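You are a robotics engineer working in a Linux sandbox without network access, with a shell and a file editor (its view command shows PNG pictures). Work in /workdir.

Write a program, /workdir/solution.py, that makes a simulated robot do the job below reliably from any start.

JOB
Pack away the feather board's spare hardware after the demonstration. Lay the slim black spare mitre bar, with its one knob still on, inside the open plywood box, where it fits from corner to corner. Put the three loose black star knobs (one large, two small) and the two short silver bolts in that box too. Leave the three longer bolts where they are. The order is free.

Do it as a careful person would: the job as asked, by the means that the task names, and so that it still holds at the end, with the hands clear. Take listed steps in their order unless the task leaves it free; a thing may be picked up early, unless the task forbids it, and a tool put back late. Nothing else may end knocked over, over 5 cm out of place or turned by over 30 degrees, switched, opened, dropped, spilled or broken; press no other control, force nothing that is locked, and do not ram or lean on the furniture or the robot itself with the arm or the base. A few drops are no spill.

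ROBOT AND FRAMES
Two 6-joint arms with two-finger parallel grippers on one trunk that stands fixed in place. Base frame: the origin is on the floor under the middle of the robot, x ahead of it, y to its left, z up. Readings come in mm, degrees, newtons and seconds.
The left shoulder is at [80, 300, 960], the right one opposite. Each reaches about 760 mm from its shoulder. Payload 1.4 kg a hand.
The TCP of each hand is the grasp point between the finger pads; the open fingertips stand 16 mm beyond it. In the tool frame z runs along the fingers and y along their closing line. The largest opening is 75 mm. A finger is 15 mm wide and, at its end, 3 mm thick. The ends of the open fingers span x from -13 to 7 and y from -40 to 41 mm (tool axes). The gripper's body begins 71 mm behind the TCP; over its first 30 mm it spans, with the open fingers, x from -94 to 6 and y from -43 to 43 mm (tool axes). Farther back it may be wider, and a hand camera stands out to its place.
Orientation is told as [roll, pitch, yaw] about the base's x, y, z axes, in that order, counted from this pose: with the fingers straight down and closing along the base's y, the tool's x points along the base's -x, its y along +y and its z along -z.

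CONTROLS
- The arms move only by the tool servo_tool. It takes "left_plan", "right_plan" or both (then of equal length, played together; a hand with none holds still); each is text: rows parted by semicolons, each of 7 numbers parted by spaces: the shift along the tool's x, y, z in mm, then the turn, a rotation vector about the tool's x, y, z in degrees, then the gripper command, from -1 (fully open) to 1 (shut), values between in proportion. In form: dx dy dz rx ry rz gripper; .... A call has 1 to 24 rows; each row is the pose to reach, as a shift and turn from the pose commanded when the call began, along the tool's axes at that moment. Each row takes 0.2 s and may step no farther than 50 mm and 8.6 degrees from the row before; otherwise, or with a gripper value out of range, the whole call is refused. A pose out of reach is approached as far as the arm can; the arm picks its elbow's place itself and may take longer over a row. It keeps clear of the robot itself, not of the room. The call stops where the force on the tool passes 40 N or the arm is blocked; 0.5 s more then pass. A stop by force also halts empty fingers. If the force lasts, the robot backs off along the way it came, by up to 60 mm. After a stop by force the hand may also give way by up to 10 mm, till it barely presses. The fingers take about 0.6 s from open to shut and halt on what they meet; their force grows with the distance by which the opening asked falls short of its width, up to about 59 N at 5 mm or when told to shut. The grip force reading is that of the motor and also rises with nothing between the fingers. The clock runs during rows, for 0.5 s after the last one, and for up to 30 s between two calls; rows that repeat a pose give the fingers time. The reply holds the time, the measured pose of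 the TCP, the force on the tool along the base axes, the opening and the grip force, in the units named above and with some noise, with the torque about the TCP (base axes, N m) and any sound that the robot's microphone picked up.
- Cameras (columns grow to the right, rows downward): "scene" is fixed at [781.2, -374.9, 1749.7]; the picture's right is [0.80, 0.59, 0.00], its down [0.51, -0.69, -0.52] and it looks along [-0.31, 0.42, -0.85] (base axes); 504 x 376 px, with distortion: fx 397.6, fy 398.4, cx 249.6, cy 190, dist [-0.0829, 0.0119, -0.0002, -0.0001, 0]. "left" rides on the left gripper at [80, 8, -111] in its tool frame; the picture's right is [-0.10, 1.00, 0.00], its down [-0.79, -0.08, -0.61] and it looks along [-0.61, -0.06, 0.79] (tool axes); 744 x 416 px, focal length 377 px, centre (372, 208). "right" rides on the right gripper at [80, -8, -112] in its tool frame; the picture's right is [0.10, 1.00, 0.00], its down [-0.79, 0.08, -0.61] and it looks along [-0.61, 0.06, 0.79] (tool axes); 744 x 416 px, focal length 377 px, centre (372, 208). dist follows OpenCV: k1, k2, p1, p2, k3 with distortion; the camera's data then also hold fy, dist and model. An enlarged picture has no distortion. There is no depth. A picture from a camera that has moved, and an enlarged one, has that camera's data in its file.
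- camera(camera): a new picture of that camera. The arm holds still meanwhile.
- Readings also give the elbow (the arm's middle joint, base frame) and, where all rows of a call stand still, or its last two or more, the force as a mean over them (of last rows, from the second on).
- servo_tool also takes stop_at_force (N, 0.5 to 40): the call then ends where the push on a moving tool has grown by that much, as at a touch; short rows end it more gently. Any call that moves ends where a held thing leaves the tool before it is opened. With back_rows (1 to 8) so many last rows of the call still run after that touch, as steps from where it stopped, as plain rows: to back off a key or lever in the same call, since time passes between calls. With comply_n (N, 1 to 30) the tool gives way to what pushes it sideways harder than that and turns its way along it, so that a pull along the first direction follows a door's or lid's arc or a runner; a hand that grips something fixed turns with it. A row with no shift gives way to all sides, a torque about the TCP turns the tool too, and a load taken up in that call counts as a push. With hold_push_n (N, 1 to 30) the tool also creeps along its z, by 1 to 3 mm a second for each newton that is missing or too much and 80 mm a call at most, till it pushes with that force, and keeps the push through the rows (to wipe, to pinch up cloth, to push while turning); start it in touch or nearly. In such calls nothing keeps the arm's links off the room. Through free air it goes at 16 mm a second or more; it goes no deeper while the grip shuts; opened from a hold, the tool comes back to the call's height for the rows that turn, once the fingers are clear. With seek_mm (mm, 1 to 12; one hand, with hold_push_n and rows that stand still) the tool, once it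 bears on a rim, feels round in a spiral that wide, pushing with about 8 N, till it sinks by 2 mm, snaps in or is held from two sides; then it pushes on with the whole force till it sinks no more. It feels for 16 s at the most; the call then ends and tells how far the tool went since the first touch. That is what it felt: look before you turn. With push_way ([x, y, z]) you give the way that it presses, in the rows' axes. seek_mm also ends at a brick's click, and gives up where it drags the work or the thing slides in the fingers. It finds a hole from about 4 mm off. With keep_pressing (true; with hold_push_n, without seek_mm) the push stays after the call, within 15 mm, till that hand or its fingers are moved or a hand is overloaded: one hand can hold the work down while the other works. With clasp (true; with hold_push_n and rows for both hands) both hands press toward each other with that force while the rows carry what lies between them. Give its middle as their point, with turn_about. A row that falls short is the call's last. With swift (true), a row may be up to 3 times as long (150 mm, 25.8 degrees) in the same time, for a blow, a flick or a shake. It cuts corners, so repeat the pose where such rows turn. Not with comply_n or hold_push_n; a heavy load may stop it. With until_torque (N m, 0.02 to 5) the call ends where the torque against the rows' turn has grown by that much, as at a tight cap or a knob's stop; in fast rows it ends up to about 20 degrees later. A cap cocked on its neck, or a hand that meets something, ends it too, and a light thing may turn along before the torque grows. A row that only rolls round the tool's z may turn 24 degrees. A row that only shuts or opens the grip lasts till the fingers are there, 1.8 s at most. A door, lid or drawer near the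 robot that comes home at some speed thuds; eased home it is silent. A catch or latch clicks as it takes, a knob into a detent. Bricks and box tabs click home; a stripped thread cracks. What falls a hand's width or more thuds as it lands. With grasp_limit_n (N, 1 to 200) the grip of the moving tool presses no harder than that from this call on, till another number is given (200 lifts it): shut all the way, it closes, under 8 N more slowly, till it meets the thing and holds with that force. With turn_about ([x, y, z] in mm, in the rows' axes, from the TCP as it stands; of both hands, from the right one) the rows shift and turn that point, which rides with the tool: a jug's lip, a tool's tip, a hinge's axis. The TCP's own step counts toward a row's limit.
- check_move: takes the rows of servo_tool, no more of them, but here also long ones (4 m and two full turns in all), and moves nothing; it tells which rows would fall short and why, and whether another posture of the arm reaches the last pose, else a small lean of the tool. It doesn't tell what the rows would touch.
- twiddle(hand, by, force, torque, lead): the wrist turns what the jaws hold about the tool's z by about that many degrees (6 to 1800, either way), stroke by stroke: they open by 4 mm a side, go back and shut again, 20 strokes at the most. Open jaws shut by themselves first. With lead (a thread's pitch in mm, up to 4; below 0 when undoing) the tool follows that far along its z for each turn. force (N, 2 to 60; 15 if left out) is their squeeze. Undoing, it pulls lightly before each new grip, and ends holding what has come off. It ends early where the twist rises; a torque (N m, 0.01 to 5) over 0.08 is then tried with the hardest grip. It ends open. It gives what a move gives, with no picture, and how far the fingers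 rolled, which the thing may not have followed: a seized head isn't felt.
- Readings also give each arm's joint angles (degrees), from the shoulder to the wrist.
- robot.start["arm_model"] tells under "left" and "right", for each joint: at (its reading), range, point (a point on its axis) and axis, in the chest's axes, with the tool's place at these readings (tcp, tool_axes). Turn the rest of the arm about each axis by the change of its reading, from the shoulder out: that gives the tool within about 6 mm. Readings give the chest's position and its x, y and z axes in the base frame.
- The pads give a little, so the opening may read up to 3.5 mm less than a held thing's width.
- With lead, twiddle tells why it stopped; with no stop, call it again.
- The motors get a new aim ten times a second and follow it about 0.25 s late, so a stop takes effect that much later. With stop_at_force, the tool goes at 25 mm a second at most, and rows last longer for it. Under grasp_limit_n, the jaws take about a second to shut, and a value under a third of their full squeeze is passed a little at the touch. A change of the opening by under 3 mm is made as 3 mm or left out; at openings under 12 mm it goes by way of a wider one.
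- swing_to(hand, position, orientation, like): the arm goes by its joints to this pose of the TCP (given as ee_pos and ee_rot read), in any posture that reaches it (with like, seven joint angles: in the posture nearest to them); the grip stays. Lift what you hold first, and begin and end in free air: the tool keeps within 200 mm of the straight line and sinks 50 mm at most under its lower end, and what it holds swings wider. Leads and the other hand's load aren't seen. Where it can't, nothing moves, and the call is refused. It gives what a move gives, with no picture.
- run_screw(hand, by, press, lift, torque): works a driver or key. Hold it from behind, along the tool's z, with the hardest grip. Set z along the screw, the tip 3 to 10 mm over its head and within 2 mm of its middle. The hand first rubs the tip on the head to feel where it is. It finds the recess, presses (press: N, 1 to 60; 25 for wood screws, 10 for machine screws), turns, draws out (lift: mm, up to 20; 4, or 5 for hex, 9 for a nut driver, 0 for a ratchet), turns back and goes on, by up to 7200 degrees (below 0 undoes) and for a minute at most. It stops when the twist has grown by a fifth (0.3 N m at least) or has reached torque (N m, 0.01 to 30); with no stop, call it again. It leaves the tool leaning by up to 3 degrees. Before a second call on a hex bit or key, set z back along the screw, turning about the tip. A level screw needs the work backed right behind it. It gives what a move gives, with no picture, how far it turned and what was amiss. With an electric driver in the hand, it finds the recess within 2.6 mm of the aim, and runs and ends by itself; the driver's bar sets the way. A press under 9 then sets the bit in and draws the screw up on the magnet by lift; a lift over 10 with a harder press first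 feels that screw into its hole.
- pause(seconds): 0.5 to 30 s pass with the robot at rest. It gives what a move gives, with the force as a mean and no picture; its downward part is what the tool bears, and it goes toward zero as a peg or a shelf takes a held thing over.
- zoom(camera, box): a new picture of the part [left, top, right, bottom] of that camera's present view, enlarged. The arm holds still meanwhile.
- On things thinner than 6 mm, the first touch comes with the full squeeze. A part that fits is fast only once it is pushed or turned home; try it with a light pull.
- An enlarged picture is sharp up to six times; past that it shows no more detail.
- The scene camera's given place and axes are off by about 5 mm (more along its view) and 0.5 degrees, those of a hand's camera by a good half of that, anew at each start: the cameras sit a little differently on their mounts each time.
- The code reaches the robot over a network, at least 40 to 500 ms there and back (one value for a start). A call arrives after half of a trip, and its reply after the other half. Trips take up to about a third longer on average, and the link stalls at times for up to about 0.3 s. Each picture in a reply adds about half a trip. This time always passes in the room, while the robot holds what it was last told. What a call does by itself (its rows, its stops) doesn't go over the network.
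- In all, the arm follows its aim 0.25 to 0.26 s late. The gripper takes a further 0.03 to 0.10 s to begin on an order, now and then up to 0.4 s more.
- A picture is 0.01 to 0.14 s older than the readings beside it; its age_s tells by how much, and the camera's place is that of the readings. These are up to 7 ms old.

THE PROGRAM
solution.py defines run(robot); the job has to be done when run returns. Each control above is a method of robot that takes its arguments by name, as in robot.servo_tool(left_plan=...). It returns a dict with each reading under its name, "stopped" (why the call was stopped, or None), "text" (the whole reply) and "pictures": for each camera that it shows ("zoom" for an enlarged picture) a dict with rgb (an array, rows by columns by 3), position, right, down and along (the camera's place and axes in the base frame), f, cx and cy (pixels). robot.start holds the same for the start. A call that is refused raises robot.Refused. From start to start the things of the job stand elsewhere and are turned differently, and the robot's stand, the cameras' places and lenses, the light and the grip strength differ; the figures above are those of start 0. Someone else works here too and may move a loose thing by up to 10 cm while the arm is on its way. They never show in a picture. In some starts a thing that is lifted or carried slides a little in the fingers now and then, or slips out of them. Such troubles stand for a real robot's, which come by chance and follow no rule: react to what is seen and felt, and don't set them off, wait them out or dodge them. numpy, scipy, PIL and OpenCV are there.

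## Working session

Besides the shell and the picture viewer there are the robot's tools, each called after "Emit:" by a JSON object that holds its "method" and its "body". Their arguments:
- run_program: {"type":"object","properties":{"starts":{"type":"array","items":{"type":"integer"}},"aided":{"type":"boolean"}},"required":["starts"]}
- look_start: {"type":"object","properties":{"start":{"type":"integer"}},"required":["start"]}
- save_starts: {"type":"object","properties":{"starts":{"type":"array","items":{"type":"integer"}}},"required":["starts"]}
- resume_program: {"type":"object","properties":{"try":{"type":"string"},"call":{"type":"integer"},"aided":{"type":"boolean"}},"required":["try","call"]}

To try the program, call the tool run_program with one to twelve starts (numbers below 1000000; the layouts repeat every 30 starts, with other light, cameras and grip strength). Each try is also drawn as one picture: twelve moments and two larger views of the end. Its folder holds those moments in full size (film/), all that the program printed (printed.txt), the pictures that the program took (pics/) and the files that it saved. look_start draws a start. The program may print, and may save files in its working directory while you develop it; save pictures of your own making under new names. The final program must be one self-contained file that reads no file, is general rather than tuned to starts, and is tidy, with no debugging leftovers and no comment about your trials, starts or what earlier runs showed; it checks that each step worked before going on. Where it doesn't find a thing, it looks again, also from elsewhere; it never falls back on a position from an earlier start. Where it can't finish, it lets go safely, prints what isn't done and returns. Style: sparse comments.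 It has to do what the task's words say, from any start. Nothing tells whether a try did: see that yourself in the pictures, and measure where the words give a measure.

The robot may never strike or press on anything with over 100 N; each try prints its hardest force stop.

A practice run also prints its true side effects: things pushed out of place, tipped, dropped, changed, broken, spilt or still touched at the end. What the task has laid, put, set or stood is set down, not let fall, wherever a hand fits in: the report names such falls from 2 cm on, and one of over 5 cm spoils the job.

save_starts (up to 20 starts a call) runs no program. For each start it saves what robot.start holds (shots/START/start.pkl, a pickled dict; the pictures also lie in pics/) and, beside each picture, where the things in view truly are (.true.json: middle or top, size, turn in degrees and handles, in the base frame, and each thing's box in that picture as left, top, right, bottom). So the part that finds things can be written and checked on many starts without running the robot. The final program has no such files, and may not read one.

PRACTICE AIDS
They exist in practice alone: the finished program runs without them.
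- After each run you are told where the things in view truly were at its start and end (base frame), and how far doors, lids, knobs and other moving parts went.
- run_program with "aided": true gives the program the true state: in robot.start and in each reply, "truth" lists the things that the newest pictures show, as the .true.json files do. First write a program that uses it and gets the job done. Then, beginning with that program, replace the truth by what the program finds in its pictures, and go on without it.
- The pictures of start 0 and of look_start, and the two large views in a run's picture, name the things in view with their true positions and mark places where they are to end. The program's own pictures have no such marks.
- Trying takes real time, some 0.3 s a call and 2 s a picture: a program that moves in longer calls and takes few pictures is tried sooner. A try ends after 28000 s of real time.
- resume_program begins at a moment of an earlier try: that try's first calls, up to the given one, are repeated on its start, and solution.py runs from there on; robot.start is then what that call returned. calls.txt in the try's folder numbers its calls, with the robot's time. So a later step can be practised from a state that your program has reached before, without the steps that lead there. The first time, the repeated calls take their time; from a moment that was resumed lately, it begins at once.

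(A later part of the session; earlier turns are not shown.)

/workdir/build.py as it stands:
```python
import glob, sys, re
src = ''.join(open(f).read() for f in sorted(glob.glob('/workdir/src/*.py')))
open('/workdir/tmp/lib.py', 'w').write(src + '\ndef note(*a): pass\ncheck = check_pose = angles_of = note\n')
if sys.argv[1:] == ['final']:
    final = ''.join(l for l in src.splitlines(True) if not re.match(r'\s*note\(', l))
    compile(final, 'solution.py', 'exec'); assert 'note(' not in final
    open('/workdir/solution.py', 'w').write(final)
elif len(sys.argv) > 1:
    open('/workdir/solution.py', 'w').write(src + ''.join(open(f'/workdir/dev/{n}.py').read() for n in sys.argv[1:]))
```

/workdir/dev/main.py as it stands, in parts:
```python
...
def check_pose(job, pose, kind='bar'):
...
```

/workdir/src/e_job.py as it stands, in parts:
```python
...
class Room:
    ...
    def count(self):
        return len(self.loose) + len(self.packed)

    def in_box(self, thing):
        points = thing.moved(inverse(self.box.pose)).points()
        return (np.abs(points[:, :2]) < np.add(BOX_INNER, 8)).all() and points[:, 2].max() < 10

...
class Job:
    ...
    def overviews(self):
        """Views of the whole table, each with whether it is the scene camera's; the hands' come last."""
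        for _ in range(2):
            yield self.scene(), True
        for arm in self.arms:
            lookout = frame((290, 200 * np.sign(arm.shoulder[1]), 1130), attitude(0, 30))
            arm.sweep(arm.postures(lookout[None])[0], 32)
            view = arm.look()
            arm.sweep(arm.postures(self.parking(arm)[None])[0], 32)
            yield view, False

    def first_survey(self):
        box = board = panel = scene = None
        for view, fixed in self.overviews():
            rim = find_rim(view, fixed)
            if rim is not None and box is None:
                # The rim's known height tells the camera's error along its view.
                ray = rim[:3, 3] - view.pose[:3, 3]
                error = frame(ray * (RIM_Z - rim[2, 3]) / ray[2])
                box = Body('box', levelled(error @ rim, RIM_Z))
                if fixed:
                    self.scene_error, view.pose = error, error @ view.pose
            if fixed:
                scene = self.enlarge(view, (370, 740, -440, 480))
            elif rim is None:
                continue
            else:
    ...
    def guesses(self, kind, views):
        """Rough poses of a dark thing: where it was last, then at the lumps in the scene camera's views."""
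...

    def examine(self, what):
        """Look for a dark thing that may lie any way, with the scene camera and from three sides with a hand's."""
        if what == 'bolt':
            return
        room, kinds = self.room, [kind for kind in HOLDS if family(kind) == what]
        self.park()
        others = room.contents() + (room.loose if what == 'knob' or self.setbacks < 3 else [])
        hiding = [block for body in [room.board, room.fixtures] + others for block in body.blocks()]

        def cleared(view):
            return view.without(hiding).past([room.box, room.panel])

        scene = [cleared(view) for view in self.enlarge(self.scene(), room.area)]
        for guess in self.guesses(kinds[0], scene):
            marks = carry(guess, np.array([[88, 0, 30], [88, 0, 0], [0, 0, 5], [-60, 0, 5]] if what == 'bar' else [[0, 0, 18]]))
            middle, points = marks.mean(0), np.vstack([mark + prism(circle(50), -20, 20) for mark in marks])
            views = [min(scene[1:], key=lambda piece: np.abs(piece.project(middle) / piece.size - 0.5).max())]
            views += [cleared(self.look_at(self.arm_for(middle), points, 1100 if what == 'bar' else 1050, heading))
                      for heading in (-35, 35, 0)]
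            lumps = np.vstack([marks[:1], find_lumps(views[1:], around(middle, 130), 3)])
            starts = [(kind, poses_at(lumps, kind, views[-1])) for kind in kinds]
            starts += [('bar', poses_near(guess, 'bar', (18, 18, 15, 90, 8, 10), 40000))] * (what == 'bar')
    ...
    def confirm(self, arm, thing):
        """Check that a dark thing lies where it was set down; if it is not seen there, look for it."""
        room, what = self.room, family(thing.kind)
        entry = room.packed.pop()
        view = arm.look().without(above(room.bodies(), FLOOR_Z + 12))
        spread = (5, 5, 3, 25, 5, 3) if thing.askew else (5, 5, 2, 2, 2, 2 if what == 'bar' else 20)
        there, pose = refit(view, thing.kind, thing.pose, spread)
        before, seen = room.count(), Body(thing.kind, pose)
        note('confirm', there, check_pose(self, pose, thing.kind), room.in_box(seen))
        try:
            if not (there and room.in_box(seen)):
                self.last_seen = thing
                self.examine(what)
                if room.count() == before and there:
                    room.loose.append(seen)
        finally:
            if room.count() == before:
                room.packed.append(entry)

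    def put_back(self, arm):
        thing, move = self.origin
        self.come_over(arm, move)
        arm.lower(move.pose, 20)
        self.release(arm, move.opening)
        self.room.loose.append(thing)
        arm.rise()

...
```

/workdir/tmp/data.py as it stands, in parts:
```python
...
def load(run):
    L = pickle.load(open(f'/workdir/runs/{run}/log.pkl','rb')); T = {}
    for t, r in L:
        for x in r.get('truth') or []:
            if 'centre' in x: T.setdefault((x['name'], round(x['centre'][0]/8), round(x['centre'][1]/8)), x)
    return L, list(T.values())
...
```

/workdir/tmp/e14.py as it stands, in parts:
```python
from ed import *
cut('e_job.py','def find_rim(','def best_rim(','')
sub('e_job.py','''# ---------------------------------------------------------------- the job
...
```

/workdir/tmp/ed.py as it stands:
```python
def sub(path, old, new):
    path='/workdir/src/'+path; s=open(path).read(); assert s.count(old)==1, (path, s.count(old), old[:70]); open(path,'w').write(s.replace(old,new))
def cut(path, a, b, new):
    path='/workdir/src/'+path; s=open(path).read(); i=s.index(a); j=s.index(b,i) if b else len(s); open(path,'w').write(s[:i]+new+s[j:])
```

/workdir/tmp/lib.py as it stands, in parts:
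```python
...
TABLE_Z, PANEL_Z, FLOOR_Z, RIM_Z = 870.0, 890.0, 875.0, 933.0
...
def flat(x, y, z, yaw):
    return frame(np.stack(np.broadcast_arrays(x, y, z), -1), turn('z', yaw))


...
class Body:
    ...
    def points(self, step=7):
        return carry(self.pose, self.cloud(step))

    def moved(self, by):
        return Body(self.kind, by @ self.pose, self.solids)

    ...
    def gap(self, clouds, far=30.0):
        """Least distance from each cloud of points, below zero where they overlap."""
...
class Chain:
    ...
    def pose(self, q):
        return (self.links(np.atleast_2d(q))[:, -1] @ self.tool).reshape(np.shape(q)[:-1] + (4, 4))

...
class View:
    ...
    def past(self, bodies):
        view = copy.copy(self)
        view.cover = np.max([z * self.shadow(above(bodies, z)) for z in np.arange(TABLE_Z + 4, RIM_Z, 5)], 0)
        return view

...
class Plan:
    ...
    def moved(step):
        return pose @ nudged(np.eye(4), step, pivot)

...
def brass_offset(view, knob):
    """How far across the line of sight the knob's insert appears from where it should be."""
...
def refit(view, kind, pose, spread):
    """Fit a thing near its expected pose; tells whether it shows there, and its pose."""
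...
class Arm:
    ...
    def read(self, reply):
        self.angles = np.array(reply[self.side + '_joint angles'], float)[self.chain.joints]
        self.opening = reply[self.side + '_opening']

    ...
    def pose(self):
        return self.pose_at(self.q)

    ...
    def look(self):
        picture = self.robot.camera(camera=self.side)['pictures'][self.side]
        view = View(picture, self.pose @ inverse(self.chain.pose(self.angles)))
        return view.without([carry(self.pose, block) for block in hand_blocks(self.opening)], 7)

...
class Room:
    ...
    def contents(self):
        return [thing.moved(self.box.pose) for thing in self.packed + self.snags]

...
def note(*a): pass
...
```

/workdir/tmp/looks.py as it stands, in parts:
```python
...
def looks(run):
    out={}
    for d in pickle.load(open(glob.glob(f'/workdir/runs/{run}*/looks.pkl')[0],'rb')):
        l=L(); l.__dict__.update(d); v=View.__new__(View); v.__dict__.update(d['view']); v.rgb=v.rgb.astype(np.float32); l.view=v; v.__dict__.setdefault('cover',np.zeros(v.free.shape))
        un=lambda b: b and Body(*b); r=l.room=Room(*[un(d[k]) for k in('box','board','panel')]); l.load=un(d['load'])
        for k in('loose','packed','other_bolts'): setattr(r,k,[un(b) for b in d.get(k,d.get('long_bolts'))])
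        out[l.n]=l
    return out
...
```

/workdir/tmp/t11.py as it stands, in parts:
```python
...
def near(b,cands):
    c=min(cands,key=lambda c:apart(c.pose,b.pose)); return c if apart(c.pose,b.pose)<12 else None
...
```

View /workdir/tmp/a.png

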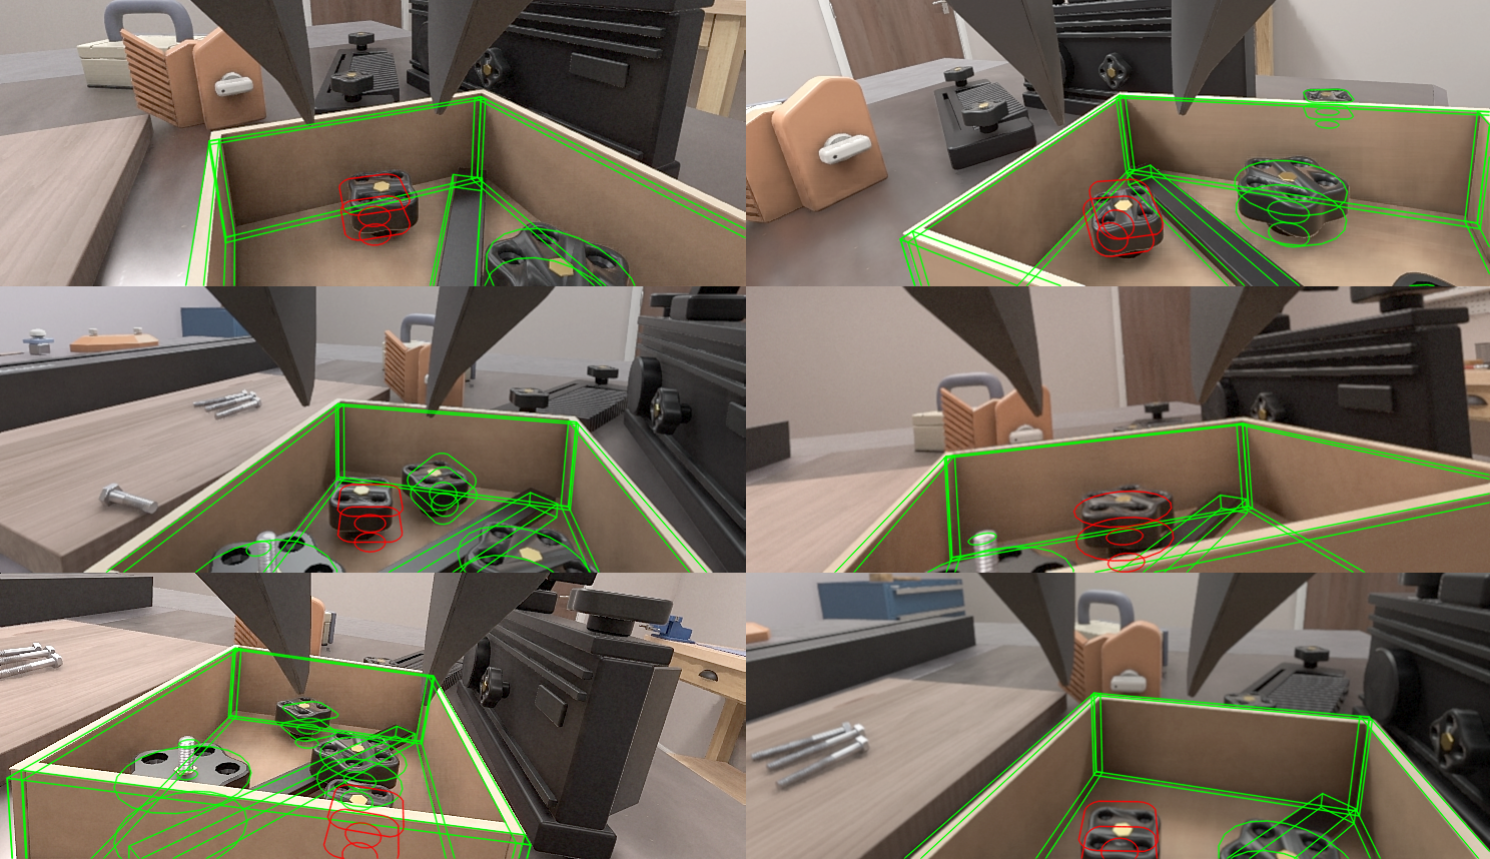

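```bash
cd /workdir && cat src/bb_find.py
```

```text
# ---------------------------------------------------------------- finding things

RIM_EDGES = rectangle_edges((BOX_INNER, 1), (BOX_OUTER, -1))
BAR_SOLIDS = (SHAPES['bar'][:1] + [(88, 88, 0, 0, 10, 15, 27), (88, 88, 0, 0, 21.3, 26.5, 40.5)]
              + [(88 + x, 88 + x, y, y, 9.3, 26.5, 40.5) for x, y in circle(17.4, count=5)])


def around(place, reach):
    return place[0] - reach, place[0] + reach, place[1] - reach, place[1] + reach


def search_box(views, area):
    """Likely poses of the rim: a pale ring with plywood inside."""
    plan = Plan(views, RIM_Z, area, 2.0)
    ridge = np.minimum(cv2.morphologyEx(np.log(plan.rgb[..., 2] + 12), cv2.MORPH_TOPHAT, square(9)), 0.5) * plan.free
    wood = np.clip(warmth(plan.rgb), 0, 0.35) * plan.free

    def score(yaw):
        return (plan.mean(ridge, [centred(BOX_OUTER), centred(BOX_INNER)], yaw)
                + plan.mean(wood, [centred(np.subtract(BOX_INNER, 5))], yaw))

    return [pose for _, pose in plan.peaks(score, np.arange(0, 180, 2.0), 40, 0.15, 2)]


def align_box(view, box, spread, pivot):
    """Coarse fit of the rim in a view whose camera pose is uncertain."""
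    rgb = view.smooth(0.8)
    width = int(np.clip(20 / view.grain(box[:3, 3]), 9, 45))
    ridge = cv2.morphologyEx(np.log(rgb[..., 2] + 12), cv2.MORPH_TOPHAT, square(width))
    by_wood = cv2.dilate(cv2.erode((warmth(rgb) > 0.3).astype(np.uint8), square(3)), square(width))
    pale = (ridge > 0.3) & (by_wood > 0) & (rgb[..., 0] > 120) & (rgb[..., 0] >= rgb[..., 2])
    distance = cv2.distanceTransform((~pale).astype(np.uint8), cv2.DIST_L2, 3)
    points = sides(np.add(BOX_INNER, BOX_OUTER) / 2, 14)[0]
    steps = np.zeros((1, 6))
    for scale, cap in ((1, 40), (0.4, 25), (0.2, 14), (0.1, 8), (0.05, 5), (0.025, 4)):
        steps = steps[np.arange(6000) % len(steps)] + scale * np.array(spread) * RANDOM.normal(size=(6000, 6))
        pixels = view.project(carry(nudged(box, steps, pivot), points))
        miss = np.where(view.lookup(view.free, pixels) > 0, np.minimum(view.lookup(distance, pixels) / cap, 1), 0.55)
        steps = steps[np.argsort(miss.mean(1) + 0.004 * ((steps / spread) ** 2).sum(1))[:60]]
    return nudged(box, steps[0], pivot)


def fit_box(view, box, spread, pivot):
    return fit_edges([(view, view.smooth(0.7)[..., 1:].mean(-1))], RIM_EDGES, box, spread, pivot, (6, 4, 3))


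def find_panel(view, area, square):
    """The walnut panel, which lies about square to the table."""
    plan = Plan([view], PANEL_Z, area, 4.0)
    red = np.clip(plan.rgb[..., 0] - plan.rgb[..., 2], 0, 40)

    def score(yaw):
        inside, share = plan.seen_mean(red, [centred(PANEL_HALF)], yaw)
        outside = plan.seen_mean(red, [centred(PANEL_HALF), centred(np.add(PANEL_HALF, 24))], yaw)[0]
        return (inside - outside) * np.minimum(share / 0.4, 1)

    rgb, edges = view.smooth(0.9), rectangle_edges((PANEL_HALF, -1))
    fits = [fit_edges([(view, rgb[..., 0] - rgb[..., 2])], edges, pose, (15, 15, 0.1, 0.01, 0.01, 3), pose[:3, 3], (5, 3))
            for _, peak in plan.peaks(score, square + np.arange(-16, 17, 2.0), 50, 4, 3)
            for pose in peak @ flat(np.arange(-30, 31, 15), 0, 0, 0)]
    fit = max(fits, key=lambda fit: fit.share, default=None)
    if fit and fit.share > 0.4:
        return Body('panel', levelled(fit.pose, PANEL_Z))


def brass_map(plan):
    """How much each place looks like a knob's brass insert in its black head."""
    light = lightness(plan.rgb)
    centre = plan.mean(light, [circle(4.2)])
    ring = plan.stencil([circle(13), circle(8)])
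    brightest = cv2.dilate(plan.blurred(light, 1.6), (ring > ring.max() / 2).astype(np.uint8))
    contrast = np.minimum(centre - plan.mean(light, [circle(12), circle(6.5)]), centre - brightest + 0.45)
    colour = plan.blurred(plan.rgb, 1.5)
    golden = (warmth(colour) > 0.15) & (colour[..., 1] > 0.68 * colour[..., 0]) | (colour[..., 1] > 0.9 * plan.rgb.max())
    yellow = np.log((plan.rgb[..., 1] + 12) / (plan.rgb[..., 2] + 12))
    tint = plan.mean(yellow, [circle(3.6)]) - plan.mean(yellow, [circle(12), circle(6.5)])
    return (0.5 * contrast * golden + 2 * tint) * plan.free


def find_board(views, area):
    """The tall feather board: a black body with two knobs on top."""
    wide, plan = views[0], Plan(views, BOARD_Z, area, 1.0)
    light, brass, rated = lightness(wide.rgb), brass_map(plan), []
    brass_near = cv2.dilate(brass, square(5))
    for _, spot in plan.peaks(lambda _: brass, [0], 20, 0.45, 12):
        for yaw, along in zip(*grid(np.arange(-12, 13, 1.5), (0, -200))):
            board = Body('tall board', flat(*spot[:3, 3], yaw) @ frame((along, 0, 0)))
            inside = wide.shadow(board.blocks())
            if inside.sum() > 1000:
                beside = cv2.dilate(inside, square(9)) - inside
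                knobs = plan.sample(brass_near, carry(board.pose, np.array([[0.0, 0, 0], [200, 0, 0]])))
                rated.append((light[beside > 0].mean() - light[inside > 0].mean() - light[inside > 0].std()
                              + 0.2 * knobs.clip(0, 0.8).sum() - 0.012 * abs(yaw) + 0.0001 * along, board))
    if rated:
        return max(rated, key=lambda pair: pair[0])[1]


def knob_edges(kind):
    """Pairs of points just within and without a knob's outline and the holes in its lobes."""
    count, mean, swell, ring, first = (5, 24, 2.6, 17, 0) if kind == 'large knob' else (4, 19.2, -2.3, 13.3, 45)
    radius = mean + swell * np.cos(count * np.linspace(0, 2 * np.pi, 60, endpoint=False))
    holes = circle(ring, count=count) @ turn('z', first)[:2, :2].T
    return [at_height(np.vstack([circle(radius + out, count=60)] + [circle(4.6 + out, *at, 10) for at in holes]), 0)
            for out in (-1.2, 1.2)]


def find_knobs(views, z, area):
    plan = Plan(views, z + 28.5, area, 0.8)
    brass, light, found = brass_map(plan), lightness(plan.rgb), []
    for value, spot in plan.peaks(lambda _: brass, [0], 30, 0.5):
        poses, rated = flat(*spot[:2, 3], z, np.arange(0, 90, 2.0)), []
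        for kind in ('large knob', 'small knob'):
            within, without = (plan.sample(light, carry(poses, points)) for points in knob_edges(kind))
            step = without - within
            match = np.minimum(np.abs(step), 0.3).mean(1) + 0.5 * np.clip(step, -0.3, 0.3).mean(1)
            rated.append((match.max(), Body(kind, poses[match.argmax()])))
        knob = max(rated, key=lambda pair: pair[0])[1]
        ray = spot[:3, 3] - views[0].pose[:3, 3]
        knob.pose[:2, 3] += ray[:2] * (z + knob.height - plan.z) / ray[2]
        found.append((value, knob))
    return found


def brass_offset(view, knob):
    """How far across the line of sight the knob's insert appears from where it should be."""
    top = knob.place + [0, 0, knob.height]
    plan = Plan([view], top[2], around(top, 50), 0.8)
    brass, offsets = brass_map(plan), [np.full(3, np.inf)]
    for _, seen in plan.peaks(lambda _: brass, [0], 30, 0.5):
        ray, offset = unit(seen[:3, 3] - view.pose[:3, 3]), seen[:3, 3] - top
        offsets.append(offset - ray * (offset @ ray))
    return min(offsets, key=np.linalg.norm)


def fit_bar(view, pose, spread):
    """Fit the bar's outline; it may turn about the place where it is gripped."""
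    pivot, knob = carry(pose, np.array([[BAR_BALANCE, 0, 5], [88, 0, 33]]))
    reaches = np.clip(np.array([9, 5, 2.5, 1.4]) / view.grain(knob), 3, 48)
    return fit_edges([(view, 60 * lightness(view.smooth(0.8)))], silhouette_edges(BAR_SOLIDS), pose, spread, pivot, reaches)


def find_bars(views, z, area):
    plan = Plan(views, z + 8, area, 2.0)
    light = lightness(plan.rgb)

    def score(yaw):
        bar, share = plan.seen_mean(light, [rectangle(-100, 100, -7, 7)], yaw)
        beside = [plan.seen_mean(light, [rectangle(-60, 60, y, y + 6)], yaw)[0] for y in (-23, 17)]
        return np.minimum(np.minimum(*beside) - bar, 1.5) * np.minimum(share / 0.5, 1)

    found = []
    for _, line in plan.peaks(score, np.arange(0, 180, 2.0), 90, 0.25, 4):
        poses = [levelled(line, z) @ flat(along, 0, 0, yaw) for along, yaw in zip(*grid(np.arange(-60, 61, 5), (0, 180)))]
        view = max(views, key=lambda view: view.sees(carry(line, at_height(rectangle(-110, 110, -9, 9, 9), 0))).sum())
        pose = max(poses, key=lambda pose: darkness(view, Body('bar', pose, BAR_SOLIDS)))
        fit = fit_bar(view, pose, (10, 5, 0.1, 0.01, 0.01, 3))
        knob = carry(fit.pose, at_height(circle(20, 88), 35))
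        if fit.count > 50 and fit.share > 0.75 and view.sees(knob).mean() > 0.6:
            found.append((fit.share + darkness(view, Body('bar', fit.pose, BAR_SOLIDS)), Body('bar', levelled(fit.pose, z))))
    return found


def darkness(view, body):
    """How much darker the picture is within the body's outline than around it."""
    inside = view.shadow(body.blocks())
    beside = cv2.dilate(inside, square(2 * int(5 / view.grain(body.place)) + 3)) - inside
    inner, outer = (lightness(view.rgb[mask * view.free > 0]) for mask in (inside, beside))
    return outer.mean() - inner.mean() if min(len(inner), len(outer)) > 20 else 0.0


def colour_slopes(plan, sigma):
    """Gradients of lightness and of tint."""
    colours = np.log(plan.blurred(plan.rgb, sigma) + 20)
    return np.array([np.gradient(image, plan.step) for image in (colours.mean(-1), 2 * (colours[..., 0] - colours[..., 2]))])


def has_ends(plan, pose, half):
    """Whether both ends of a ridge show more than lines that run on."""
    slopes, (x, y, _) = colour_slopes(plan, 1.0), np.moveaxis(carry(inverse(pose), plan.points), -1, 0)
    windows = [np.exp(-((x - end) / 8) ** 4 - (y / 7) ** 4) for end in (-half, half)]
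    weak, strong = np.linalg.eigvalsh(np.einsum('caij,cbij,wij->wab', slopes, slopes, windows)).T
    return (weak > 0.085 * strong).all()


def bolt_score(plan, half):
    """For each yaw a map: a narrow ridge of this half length with a head, and none beyond its ends."""
    slopes = colour_slopes(plan, 0.6)
    steep = np.hypot(slopes[:, 0], slopes[:, 1]) + 1e-6
    edge = np.tanh(steep / 0.07) * (plan.free & (warmth(plan.rgb) < 0.3) & (plan.blurred(plan.rgb.mean(-1), 3) > 50))
    busy, hidden = plan.mean(edge.max(0), [circle(2.3)]), plan.mean(~plan.free, [circle(4)])

    def score(yaw):
        spin = turn('z', yaw)[:2, :2].astype(np.float32)

        def at(image, x, y=0):
            return np.roll(image, np.rint(spin @ [-x, -y] / plan.step).astype(int), (1, 0))

        facing = (slopes[:, 1] * spin[0, 1] + slopes[:, 0] * spin[1, 1]) / steep
        across = edge * facing * np.square(np.square(facing))
        flanks = plan.mean(np.dstack([*across, *-across]).clip(0), [rectangle(-4, 4, -5, 5)], yaw)
        ridge = 3 * np.maximum(np.minimum(flanks[..., 0], flanks[..., 2]), np.minimum(flanks[..., 1], flanks[..., 3]))
        beyond = np.maximum(ridge, 0.6 * hidden)
        shank = [at(ridge, x) for x in np.linspace(5 - half, half - 9, int(half / 5))]
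        return (0.4 * (np.min(shank, 0) + np.mean(shank, 0)) + 0.3 * np.minimum(at(busy, half - 3, 5), at(busy, half - 3, -5))
                - 0.7 * np.maximum(at(beyond, half + 7), at(beyond, -half - 7))
                - 0.08 * sum(at(busy, x, y) for x in (5 - half, -2) for y in (-8.5, 8.5)))

    return score


def find_bolts(views, z, area):
    plan, found = Plan(views, z + 4.5, np.add(area, (-30, 30, -30, 30)), 1.0), []
    within = np.pad(np.ones(np.subtract(plan.free.shape, 60), np.float32), 30)
    for kind, half, bonus in (('short bolt', 17, 0), ('long bolt', 29, 0.25)):
        score = bolt_score(plan, half)
        for _, rough in plan.peaks(lambda yaw: score(yaw) * within, np.arange(0, 360, 12.0), 12, 0.35, 5):
            near = Plan(views, z + 4.5, around(rough[:3, 3], half + 22), 0.6)
            finer, close = bolt_score(near, half), np.linalg.norm(near.points - rough[:3, 3], axis=-1) < 7
            yaws = yaw_of(rough) + np.add(*grid(np.arange(-9, 10, 3), (0, 180)))
            for value, pose in near.peaks(lambda yaw: finer(yaw) * close, yaws, 14, 0.4, 1):
                steep = unit(views[0].pose[:3, 3] - pose[:3, 3])[2] > 0.42
                if steep and (kind == 'long bolt' or has_ends(near, pose, half)):
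                    found.append((value + bonus, Body(kind, levelled(pose, z))))
    return distinct(found)


def distinct(found):
    """Rated bodies, best first, without those that lie on better ones."""
    kept = []
    for value, body in sorted(found, key=lambda pair: -pair[0]):
        core = carry(body.pose, np.array([[x, 0, 4.0] for x in (-8, 0, 8)]))
        if all(other.gap(core[None])[0] > 2 for _, other in kept):
            kept.append((value, body))
    return kept
```

```bash
cd /workdir/tmp && cat > t73.py <<'E'
from looks import *
import re, lib
for s in (210,211,212,213,214,216,217,218,219,220):
    K=looks(f'038_start{s}'); txt=open(f'/workdir/runs/038_start{s}/notes.txt').read()
    ns=[int(n) for n in re.findall(r'\[(\d+)\] confirm',txt)]
    out=[]
    for n in ns:
        l=K[n]; r=l.room
        nxt=[K[m] for m in K if m>n and len(K[m].packed)>len(l.packed)]
        e=nxt[0].room.packed[len(l.packed)]; thing=e.moved(r.box.pose)
        if thing.kind!='bar':
            out.append(f"{thing.kind[:1]} {np.linalg.norm(brass_offset(l.view,thing)):.0f}")
        best=[]
        for x,y in ((-60,45),(60,45),(-60,-45),(60,-45),(0,50),(0,-50)):
            b=Body('small knob',r.box.pose@flat(x,y,FLOOR_Z-RIM_Z,0))
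            if min(o.gap(b.points()[None])[0] for o in r.contents()+[thing])>5:
                best.append(np.linalg.norm(brass_offset(l.view,b)))
        out.append(f'f{min(best,default=99):.0f}')
    print(s,' '.join(out),flush=True)
E
time python3 t73.py
```

```text
210 f39 l 4 f41 s 5 finf s 4 f99
211 f42 l 5 f42 s 4 f27 s 1 f99
212 finf l 4 f43 s 3 f99 s 4 f99
213 f62 l 6 finf s 6 finf s 1 f99
214 f24 l 5 f26 s 17 f37 s 3 f49
216 f36 l 3 f35 s 6 f39 s 2 f34
217 f30 l 5 f35 s 11 f32 s 7 f99
218 finf l 4 f42 s 5 f40 s 4 f47
219 f24 l 4 f27 s 7 f37 s 6 finf
220 f25 l 4 f27 s 3 f40 s 4 f32
real	0m3.007s
user	0m2.084s
sys	0m1.041s
```

```bash
cd /workdir/tmp && cat > e1.py <<'E'
from ed import *
f='e_job.py'
sub(f,'''    def examine(self, what):
        """Look for a dark thing that may lie any way, with the scene camera and from three sides with a hand's."""''','''    def examine(self, what, near=None):
        """Look for a dark thing that may lie any way, with the scene camera and from three sides with a hand's."""''')
sub(f,"for guess in self.guesses(kinds[0], scene):","for guess in [near.pose] if near else self.guesses(kinds[0], scene):")
cut(f,'''        entry = room.packed.pop()''','''    def put_back''','''        view = arm.look()
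        if what == 'knob' and np.linalg.norm(brass_offset(view, thing)) < 13:
            return
        spread = (5, 5, 3, 25, 5, 3) if thing.askew else (5, 5, 2, 2, 2, 2 if what == 'bar' else 20)
        there, pose = refit(view.past([room.box]), thing.kind, thing.pose, spread)
        seen = Body(thing.kind, pose)
        note('confirm', there, check_pose(self, pose, thing.kind), room.in_box(seen))
        if there and room.in_box(seen):
            return
        entry, before = room.packed.pop(), room.count()
        try:
            self.examine(what, thing)
            if room.count() == before and there:
                room.loose.append(seen)
        finally:
            if room.count() == before:
                room.packed.append(entry)

''')
E
cat ed.py; python3 e1.py; grep -n -A26 'def confirm' ../src/e_job.py; cat > t74.py <<'E'
import pickle,numpy as np
L=pickle.load(open('/workdir/runs/038_start218/log.pkl','rb'))
last=None
for i,(n,k,r) in enumerate(L):
    T=[t for t in (r.get('truth') or []) if t['name'] in('short hex bolt','small four-lobed knob') and 'centre' in t]
    s=sorted((t['name'][:6],tuple(np.round(np.array(t['centre'])/4).astype(int)*4),int(t.get('tilt',0)//10*10)) for t in T)
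    if n=='camera' and s and s!=last and i>180: print(i,str(s).replace('np.int64','').replace("'",''))
    if n=='camera': last=s
E
python3 t74.py
```

```text
def sub(path, old, new):
    path='/workdir/src/'+path; s=open(path).read(); assert s.count(old)==1, (path, s.count(old), old[:70]); open(path,'w').write(s.replace(old,new))
def cut(path, a, b, new):
    path='/workdir/src/'+path; s=open(path).read(); i=s.index(a); j=s.index(b,i) if b else len(s); open(path,'w').write(s[:i]+new+s[j:])
541:    def confirm(self, arm, thing):
542-        """Check that a dark thing lies where it was set down; if it is not seen there, look for it."""
543-        room, what = self.room, family(thing.kind)
544-        view = arm.look()
545-        if what == 'knob' and np.linalg.norm(brass_offset(view, thing)) < 13:
546-            return
547-        spread = (5, 5, 3, 25, 5, 3) if thing.askew else (5, 5, 2, 2, 2, 2 if what == 'bar' else 20)
548-        there, pose = refit(view.past([room.box]), thing.kind, thing.pose, spread)
549-        seen = Body(thing.kind, pose)
550-        note('confirm', there, check_pose(self, pose, thing.kind), room.in_box(seen))
551-        if there and room.in_box(seen):
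552-            return
553-        entry, before = room.packed.pop(), room.count()
554-        try:
555-            self.examine(what, thing)
556-            if room.count() == before and there:
557-                room.loose.append(seen)
558-        finally:
559-            if room.count() == before:
560-                room.packed.append(entry)
561-
562-    def put_back(self, arm):
563-        thing, move = self.origin
564-        self.come_over(arm, move)
565-        arm.lower(move.pose, 20)
566-        self.release(arm, move.opening)
567-        self.room.loose.append(thing)
181 [(short , ((504), (-216), (872)), 90), (short , ((512), (104), (896)), 90), (small , ((568), (308), (904)), 0), (small , ((580), (-100), (960)), 0)]
195 [(short , ((504), (-216), (872)), 90), (short , ((512), (104), (896)), 90), (small , ((568), (308), (904)), 0), (small , ((596), (-96), (888)), 0)]
215 [(short , ((504), (-216), (872)), 90), (short , ((512), (104), (896)), 90), (small , ((536), (248), (968)), 0), (small , ((596), (-96), (888)), 0)]
217 [(short , ((504), (-216), (872)), 90), (short , ((512), (104), (896)), 90), (small , ((536), (-60), (960)), 0), (small , ((596), (-96), (888)), 0)]
221 [(short , ((504), (-216), (872)), 90), (short , ((512), (104), (896)), 90), (small , ((540), (-56), (952)), 0), (small , ((596), (-96), (888)), 0)]
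236 [(short , ((504), (-216), (872)), 90), (short , ((512), (104), (896)), 90), (small , ((576), (-64), (888)), 0), (small , ((608), (-100), (892)), 50)]
309 [(short , ((500), (128), (972)), 90), (short , ((504), (-216), (872)), 90), (small , ((576), (-64), (888)), 0), (small , ((608), (-100), (892)), 50)]
311 [(short , ((504), (-216), (872)), 90), (short , ((564), (-4), (980)), 70), (small , ((576), (-64), (888)), 0), (small , ((608), (-100), (892)), 50)]
314 [(short , ((504), (-216), (872)), 90), (short , ((572), (-8), (964)), 70), (small , ((576), (-64), (888)), 0), (small , ((608), (-100), (892)), 50)]
328 [(short , ((504), (-216), (872)), 90), (short , ((624), (-8), (880)), 90), (small , ((576), (-64), (888)), 0), (small , ((608), (-100), (888)), 50)]
345 [(short , ((480), (-236), (968)), 90), (short , ((624), (-8), (880)), 90), (small , ((576), (-64), (888)), 0), (small , ((608), (-100), (888)), 50)]
347 [(short , ((608), (4), (980)), 60), (short , ((624), (-8), (880)), 90), (small , ((576), (-64), (888)), 0), (small , ((608), (-100), (888)), 50)]
351 [(short , ((608), (8), (960)), 70), (short , ((624), (-8), (880)), 90), (small , ((576), (-64), (888)), 0), (small , ((608), (-100), (888)), 50)]
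```

```bash
cd /workdir && cat src/d_plan.py
```

```text
# ---------------------------------------------------------------- planning

Move = namedtuple('Move', 'pose way rise opening cost')


def optimise(cost, low, high, count=500, rounds=4):
    """Random search, narrowing in on the best samples."""
    low, high = np.array(low, float), np.array(high, float)
    samples = RANDOM.uniform(low, high, (3 * count, len(low)))
    for spread in 0.14 * 0.55 ** np.arange(rounds):
        costs = cost(*samples.T)
        best = samples[np.argsort(costs)[:20]]
        samples = best[np.arange(count) % 20] + spread * (high - low) * RANDOM.normal(size=(count, len(low)))
        samples = np.clip(np.vstack([best, samples]), low, high)
    return best[0], costs.min()


def crowding(clouds, bodies):
    """Cost of coming near bodies; touching the job's own things matters less."""
    costs = 0
    for body in bodies:
        gap = body.gap(clouds)
        weight, scale = (14, 2.5) if body.kind in HOLDS else (45, 3.5)
        costs = costs + weight * np.exp(-gap.clip(0) / scale) - 25 * gap.clip(None, 0)
    return costs


def way_out(poses, slant):
    """Shift for each mm of height gained, between straight up and back along the fingers."""
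    back = poses[..., :3, 2] / poses[..., 2:3, 2]
    return np.asarray(slant)[..., None] * back * [1, 1, 0] + [0, 0, 1]


def effort(arm, poses, ways, rises, openings, bodies, load=None):
    """Cost of reaching the poses from above, along the ways."""
    q, spare = arm.postures(poses)
    spare = np.minimum(spare, arm.postures(shifted(poses, ways * np.reshape(rises, (-1, 1))), q)[1])
    costs = np.where(spare > 0, 25 * np.exp(-np.abs(spare) / 2.5), 5000 - spare)
    able = spare > 0
    if able.any():
        cloud = arm.cloud(q[able], np.broadcast_to(openings, able.shape)[able], load)
        lift = (ways * np.reshape(rises, (-1, 1)))[able, None].astype(np.float32)
        costs[able] += crowding(np.concatenate([cloud + part * lift for part in (0, 0.17, 0.35, 0.55, 0.75, 1)], 1), bodies)
    return costs


def natural_lean(arm, point):
    return float(np.interp(arm.bearing(point)[0], [440, 520, 590, 640], [14, 24, 36, 45]))


def headroom(poses, lowest):
    """How far to rise from the poses so that a load which reaches this low clears the rim."""
    return np.maximum(HOVER_Z - poses[..., 2, 3], max(RIM_Z + 22 - lowest, 45))


def resting_lean(load):
    """The lean of the fingers at which their load lies as it would on a level floor."""
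    if load.kind != 'bar':
        return np.degrees(np.arctan2(-load.pose[0, 2], -load.pose[2, 2]))
    leans = np.arange(-45, 75, 0.5)
    corners = (load.cloud() - grip_point('bar')) @ load.pose[:3, :3].T
    return leans[(attitude(0, leans)[:, 2] @ corners.T).min(1).argmax()]


def grasp_pose(spot, floor, rotation, opening, width):
    """The pose that has the spot between the pads, with the fingertips below it but above the floor."""
    sway = np.abs(rotation[..., 2, 1])
    tips = np.maximum(floor + 0.7 + (opening / 2 + 2) * sway, spot[..., 2] - 13 - width / 2 * sway)
    z = tips - 16 * rotation[..., 2, 2] + 6 * np.abs(rotation[..., 2, 0])
    root, slope = rotation @ np.array([-7.0, 0, 0]), rotation @ np.array([0.44, 0, 1])
    pad = root + slope * ((spot[..., 2] - z - root[..., 2]) / slope[..., 2])[..., None]
    return frame(np.concatenate([spot[..., :2] - pad[..., :2], z[..., None]], -1), rotation)


def plan_grasp(arm, thing, room):
    kind, widest = thing.kind, thing.widths[1]
    toward, lowest = arm.bearing(thing.place)[1], thing.points()[:, 2].min()
    bodies = room.bodies() + [room.panel] * int(thing.askew or thing.place[2] < PANEL_Z)
    # The heading that is square to the thing, how far it may be off, and the lean that suits the box.
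    square, period = yaw_of(thing.pose) + {'bar': 180, 'large knob': 90}.get(kind, 0), HOLDS[kind].period
    twist, strict = {'bar': (0, 0.35), 'short bolt': (15, 0.06)}.get(kind, (180, 0.04))
    wanted, pitch = natural_lean(arm, room.box.place), 0
    if kind == 'bar':
        wanted = max(wanted, natural_lean(arm, thing.place))
        pitch = resting_lean(thing.moved(frame(rotation=attitude(square, 0).T)))
    elif kind == 'short bolt':
        wanted = max(wanted - 20, 12)
    elif abs(thing.pose[2, 2]) < 0.9:
        square, period, twist = np.degrees(np.arctan2(thing.pose[1, 2], thing.pose[0, 2])), 180, 20

    def build(heading, lean, sway, slant, slack, along, higher):
        off = wrap(toward + heading - square, period)
        heading = toward + heading - off + np.clip(off, -twist, twist)
        opening = np.minimum(widest + slack, WIDEST)
        spots = carry(thing.pose, grip_point(kind) + np.outer(along - np.clip(along, -10, 10), [1, 0, 0]))
        floor = room.level(spots) if thing.askew else thing.place[2]
        poses = grasp_pose(spots + np.outer(higher, [0, 0, 1]), floor, attitude(heading, lean, sway), opening, widest - 6)
        return poses, way_out(poses, slant), headroom(poses, lowest), opening, heading - square

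    def cost(heading, lean, sway, slant, slack, along, higher):
        poses, ways, rises, opening, turned = build(heading, lean, sway, slant, slack, along, higher)
        facing = np.cos(np.radians(turned))
        return (effort(arm, poses, ways, rises, opening, bodies)
                + strict * (6 * np.abs(lean + pitch * facing - wanted) + sway ** 2) + 25 * (kind == 'bar') * (facing < 0)
                + 0.006 * wrap(turned, period) ** 2 + 4 * (1 - slant) + 6 * np.exp(-slack / 7) + 0.02 * np.abs(heading)
                + 0.04 * (np.abs(along) - 10).clip(0) ** 2 + 0.5 * higher ** 2)

    along, higher = 40 * (kind == 'bar'), 8 * thing.askew
    best, least = optimise(cost, [-130, -10, -32, 0, 0, -along, 0], [130, 48, 32, 1, 22, along, higher], 250, 4 + 2 * thing.askew)
    return Move(*(part[0] for part in build(*best[:, None])[:4]), least)


def as_load(thing, grasp, opening):
    """A thing in the tool frame, once the fingers have shut on it, centring and squaring it."""
    spot, free = carry(thing.pose, grip_point(thing.kind)[None]), [family(thing.kind) == 'knob', 1, 0]
    if thing.kind == 'bar':
        # The opening tells whether the bar is held by its faces, its sides or its corners.
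        free = [0, opening > 13, opening < 13 or opening > 18.4] if thing.askew else free
        spot = carry(thing.pose, np.array([[(inverse(thing.pose) @ grasp)[0, 3], 0, 5]]))
        thing = Body('bar', thing.pose, BAR_SOLIDS)
    elif thing.askew:
        heights = thing.points()[:, 2]
        thing = Body(thing.kind, frame([*spot[0, :2], heights.min()]), [(0, 0, 0, 0, 28, 0, np.ptp(heights))])
    load, spot = thing.moved(inverse(grasp)), carry(inverse(grasp), spot)[0]
    faces = unit(load.pose[:3, :3] @ (load.pose[1, :3] * free))
    twist = unit(np.cross(faces, [0, 1, 0])) * np.degrees(np.arccos(min(faces[1], 1)))
    load.pose = nudged(load.pose, np.r_[0, -spot[1], 0, twist], spot)
    return load


def plan_placing(arm, box, bodies, more):
    """A pose that sets the arm's load down in the box, sparing room if more knobs are to come."""
    load = arm.load
    opening, lean_now = min(arm.opening + 10, WIDEST), resting_lean(load)
    lowest = np.vstack([load.points(), fingertips(opening)])
    toward = arm.bearing(box.place)[1]
    room = np.c_[tuple(grid(np.arange(-60, 61, 5), np.arange(-45, 46, 5)))]
    spots = carry(box.pose, at_height(room, FLOOR_Z + 10 - RIM_Z))[:, None]
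    room = room[np.min([body.gap(spots) for body in bodies], 0) > 13]
    hog = {'bar': 0, 'short bolt': 38}.get(load.kind, 60)
    # Limits of x, y, heading, tilt, slant and height, and what tilt costs.
    reach, tilt, slant, above, strict = {'bar': ((20, 20), 8, 0, 0, 0.5),
                                         'short bolt': ((85, 68), 35, 1, 12, 0.008)}.get(load.kind, ((78, 60), 18, 1, 0, 0.06))

    def build(x, y, heading, lean, sway, slant, above):
        rotation = attitude(toward + heading, lean_now + lean, sway)
        position = np.stack([x, y, 0 * x], -1) @ box.pose[:3, :3].T + box.place - rotation @ load.place
        position[..., 2] = FLOOR_Z + above - (rotation[..., 2, :] @ lowest.T).min(-1)
        poses = frame(position, rotation)
        return poses, way_out(poses, slant), headroom(poses, FLOOR_Z)

    def cost(x, y, heading, lean, sway, slant, above):
        poses, ways, rises = build(x, y, heading, lean, sway, slant, above)
        outside = (np.abs(carry(inverse(box.pose) @ poses, lowest)[..., :2]) - BOX_INNER).max((1, 2)).clip(0)
        taken = ((hog - np.hypot(x[:, None] - room[:, 0], y[:, None] - room[:, 1])) / 20).clip(0, 1).sum(1)
        return (effort(arm, poses, ways, rises, opening, bodies, load) + 100 * outside
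                + strict * lean ** 2 + min(strict, 0.08) * sway ** 2 + 0.01 * np.abs(heading) + 2 * slant
                + 1.2 * above + 0.12 * taken * more)

    high = np.array([*reach, 75, tilt, tilt, slant, above])
    best, least = optimise(cost, high * [-1, -1, -1, -1, -1, 0, 0], high, 400, 6)
    return Move(*build(*best), opening, least)


def plan_route(arm, goal, bodies, opening, near_edge):
    """Postures that lead to the goal posture clear of the bodies, low and over the table."""
    start, shares = arm.q, np.linspace(0, 1, 9)[1:, None, None]

    def legs(postures):
        q = np.concatenate([a + shares * (b - a) for a, b in zip(postures, postures[1:])]).swapaxes(0, 1)
        cloud = arm.cloud(q.reshape(-1, 6), opening, arm.load, 12)
        gaps = np.min([body.gap(cloud, 40.0) for body in bodies], 0).reshape(len(q), -1)
        places = arm.pose_at(q.reshape(-1, 6))[:, :3, 3].reshape(len(q), -1, 3)
        outside = (near_edge + 35 - places[..., 0].min(1)).clip(0) * (arm.load is not None)
        length = np.linalg.norm(np.diff(places, axis=1), axis=2).sum(1)
        return gaps, 0.01 * length + 0.03 * (places[..., 2].max(1) - HOVER_Z).clip(0) + 0.2 * outside

    def detours(*samples):
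        postures, spares = [np.tile(start, (len(samples[0]), 1))], []
        for share, back, up in (samples[:3], samples[3:]):
            poses = arm.pose_at(start + share[:, None] * (goal - start))
            inward = unit((arm.shoulder - poses[:, :3, 3]) * [1, 1, 0])
            q, spare = arm.postures(shifted(poses, inward * back[:, None] + np.outer(up, [0, 0, 1])),
                                    start + share[:, None] * (goal - start))
            postures.append(q)
            spares.append(spare)
        return postures + [np.tile(goal, (len(samples[0]), 1))], np.min(spares, 0)

    def cost(*samples):
        postures, spare = detours(*samples)
        gaps, costs = legs(postures)
        return costs + 30 * np.exp(-gaps.clip(-15) / 7).sum(1) + np.where(spare > 0, 0, 5000 - spare)

    direct = legs([start[None], goal[None]])[0][0]
    if direct[:-1].min() >= min(22, direct[-1]):
        return [goal]
    best = optimise(cost, [0, 0, 0, 0.5, 0, 0], [0.5, 230, 110, 1, 230, 110], 50)[0]
    postures, spare = detours(*best[:, None])
    if spare[0] < 0 or legs(postures)[0].min() < min(3, direct[0] - 1, direct[-1] - 1):
        raise Trouble(f'no free way for the {arm.side} arm')
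    return [q[0] for q in postures[1:]]


def plan_view(arm, points, bodies, height, heading=0.0):
    """A pose at this height from which the hand's camera sees the points, from about the heading."""
    middle = points.mean(0)
    toward = arm.bearing(middle)[1]

    def build(turned, lean, back, aside):
        position = np.einsum('...ab,...b->...a', turn('z', toward + turned), np.stack([-back, aside, 0 * back], -1))
        return frame(position + [*middle[:2], height], attitude(toward + turned, lean))

    def cost(turned, lean, back, aside):
        poses = build(turned, lean, back, aside)
        q, spare = arm.postures(poses)
        cloud = arm.cloud(q, WIDEST, arm.load, 12)
        gap = np.min([body.gap(cloud, 60.0) for body in bodies], 0)
        return (150 * np.exp(-gap.clip(-20) / 12) - 100 * arm.eye.sees(carry(inverse(poses), points)).mean(1)
                + 0.3 * np.abs(turned - heading) + 0.08 * np.abs(back) + 0.05 * np.abs(aside)
                + np.where(spare > 0, 20 * np.exp(-np.abs(spare) / 4), 5000 - spare))

    best, least = optimise(cost, [-70, -10, -40, -50], [70, 50, 300, 50], 150)
    if least > 20:
        raise Trouble(f'the {arm.side} camera finds no place to look from')
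    return build(*best)
```

```bash
cd /workdir && python3 build.py final && python3 tmp/lint.py; awk 'length>120{print FILENAME": "FNR": "length}' solution.py | wc -l; awk 'length>125{print FNR": "$0}' solution.py; grep -n '#' solution.py | grep -v -- '-----'
```

```text
undefined set()
unused globals []
long lines 7 lines 1943
25
731:         return (0.4 * (np.min(shank, 0) + np.mean(shank, 0)) + 0.3 * np.minimum(at(busy, half - 3, 5), at(busy, half - 3, -5))
1207:     best, least = optimise(cost, [-130, -10, -32, 0, 0, -along, 0], [130, 48, 32, 1, 22, along, higher], 250, 4 + 2 * thing.askew)
1241:                                          'short bolt': ((85, 68), 35, 1, 12, 0.008)}.get(load.kind, ((78, 60), 18, 1, 0, 0.06))
1626:                 fit = max((fit_bar(view, start, (3, 2, 2, 2, 2, 1)) for start in (fit.pose, rough)), key=lambda fit: fit.count)
1706:             marks = carry(guess, np.array([[88, 0, 30], [88, 0, 0], [0, 0, 5], [-60, 0, 5]] if what == 'bar' else [[0, 0, 18]]))
1838:                 room.snags.append(Body('snag', inverse(room.box.pose) @ levelled(resting, FLOOR_Z), [(0, 0, 0, 0, 5, 0, 20)]))
1943:     print(f'Not done, not seen to be in the box: {left}.' if left else 'The bar, three knobs and two short bolts are in the box.')
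128:# Upright solids: a rectangle x0, x1, y0, y1, grown by a radius, between two heights.
143:# How each kind is gripped: the place along it and the height, the range of widths that it reads
144:# between the fingers, and the period of its equivalent headings.
869:        # With the bar's line found, try its knob at either end and on every side.
950:        # Near the straight elbow a degree gives little reach, so the reach counts instead.
1177:    # The heading that is square to the thing, how far it may be off, and the lean that suits the box.
1215:        # The opening tells whether the bar is held by its faces, its sides or its corners.
1239:    # Limits of x, y, heading, tilt, slant and height, and what tilt costs.
1465:    # ---- getting about
1514:    # ---- looking
1550:                # The rim's known height tells the camera's error along its view.
1572:        # A long bolt half hidden by a knob looks short, so the bolts are told apart only later.
1622:                # It can slide along the pads and turn about their closing line.
1755:    # ---- handling
```

```bash
cd /workdir && awk 'length>120 && $0 !~ /^ *note\(/ {print FILENAME":"FNR": "$0}' src/*.py
```

```text
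src/a_geometry.py:124:     return [(-outer[0], outer[0], inner[1], outer[1], 0, low, 0), (-outer[0], outer[0], -outer[1], -inner[1], 0, low, 0),
src/a_geometry.py:125:             (inner[0], outer[0], -outer[1], outer[1], 0, low, 0), (-outer[0], -inner[0], -outer[1], outer[1], 0, low, 0)]
src/a_geometry.py:137:     'tall board': [(-20, 272, -23, 19, 0, -152, -24), (34, 258, -54, -23, 0, -152, -36), (16, 34, -42, -23, 0, -152, -36),
src/bb_find.py:58:     fits = [fit_edges([(view, rgb[..., 0] - rgb[..., 2])], edges, pose, (15, 15, 0.1, 0.01, 0.01, 3), pose[:3, 3], (5, 3))
src/bb_find.py:74:     golden = (warmth(colour) > 0.15) & (colour[..., 1] > 0.68 * colour[..., 0]) | (colour[..., 1] > 0.9 * plan.rgb.max())
src/bb_find.py:139:     return fit_edges([(view, 60 * lightness(view.smooth(0.8)))], silhouette_edges(BAR_SOLIDS), pose, spread, pivot, reaches)
src/bb_find.py:153:         poses = [levelled(line, z) @ flat(along, 0, 0, yaw) for along, yaw in zip(*grid(np.arange(-60, 61, 5), (0, 180)))]
src/bb_find.py:159:             found.append((fit.share + darkness(view, Body('bar', fit.pose, BAR_SOLIDS)), Body('bar', levelled(fit.pose, z))))
src/bb_find.py:174:     return np.array([np.gradient(image, plan.step) for image in (colours.mean(-1), 2 * (colours[..., 0] - colours[..., 2]))])
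src/bb_find.py:204:         return (0.4 * (np.min(shank, 0) + np.mean(shank, 0)) + 0.3 * np.minimum(at(busy, half - 3, 5), at(busy, half - 3, -5))
src/bc_fallen.py:64:                         + (0 if kind == 'bar' else 0.15 * brass_sign(view, kind, poses)) for view in views], 0) - cost(poses)
src/c_arm.py:23:         self.eye = View(robot.start['pictures'][side], inverse(self.chain.pose(self.angles))).without(hand_blocks(WIDEST), 7)
src/d_plan.py:43:         costs[able] += crowding(np.concatenate([cloud + part * lift for part in (0, 0.17, 0.35, 0.55, 0.75, 1)], 1), bodies)
src/d_plan.py:97:         poses = grasp_pose(spots + np.outer(higher, [0, 0, 1]), floor, attitude(heading, lean, sway), opening, widest - 6)
src/d_plan.py:104:                 + strict * (6 * np.abs(lean + pitch * facing - wanted) + sway ** 2) + 25 * (kind == 'bar') * (facing < 0)
src/d_plan.py:109:     best, least = optimise(cost, [-130, -10, -32, 0, 0, -along, 0], [130, 48, 32, 1, 22, along, higher], 250, 4 + 2 * thing.askew)
src/d_plan.py:143:                                          'short bolt': ((85, 68), 35, 1, 12, 0.008)}.get(load.kind, ((78, 60), 18, 1, 0, 0.06))
src/e_job.py:75:                 found += [(value, body) for value, body in finder([view.without(hiding, 3) for view in views], z, bounds)
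src/e_job.py:244:             raise Trouble(f'the {"panel" if box and board else "tall feather board" if box else "box"} is not to be seen')
src/e_job.py:306:                 fit = max((fit_bar(view, start, (3, 2, 2, 2, 2, 1)) for start in (fit.pose, rough)), key=lambda fit: fit.count)
src/e_job.py:390:             marks = carry(guess, np.array([[88, 0, 30], [88, 0, 0], [0, 0, 5], [-60, 0, 5]] if what == 'bar' else [[0, 0, 18]]))
src/e_job.py:463:             if self.reconcile(arm, thing, seen, yaw_of(before) + bar_turn) and max(abs(turned) / 25, abs(bar_turn) / 8) < 1:
src/e_job.py:531:                 room.snags.append(Body('snag', inverse(room.box.pose) @ levelled(resting, FLOOR_Z), [(0, 0, 0, 0, 5, 0, 20)]))
src/e_job.py:578:                         key=lambda thing: (len(self.failures(thing)) < 2, thing.kind == 'large knob', thing.place[1] * side))
src/e_job.py:642:     print(f'Not done, not seen to be in the box: {left}.' if left else 'The bar, three knobs and two short bolts are in the box.')
```

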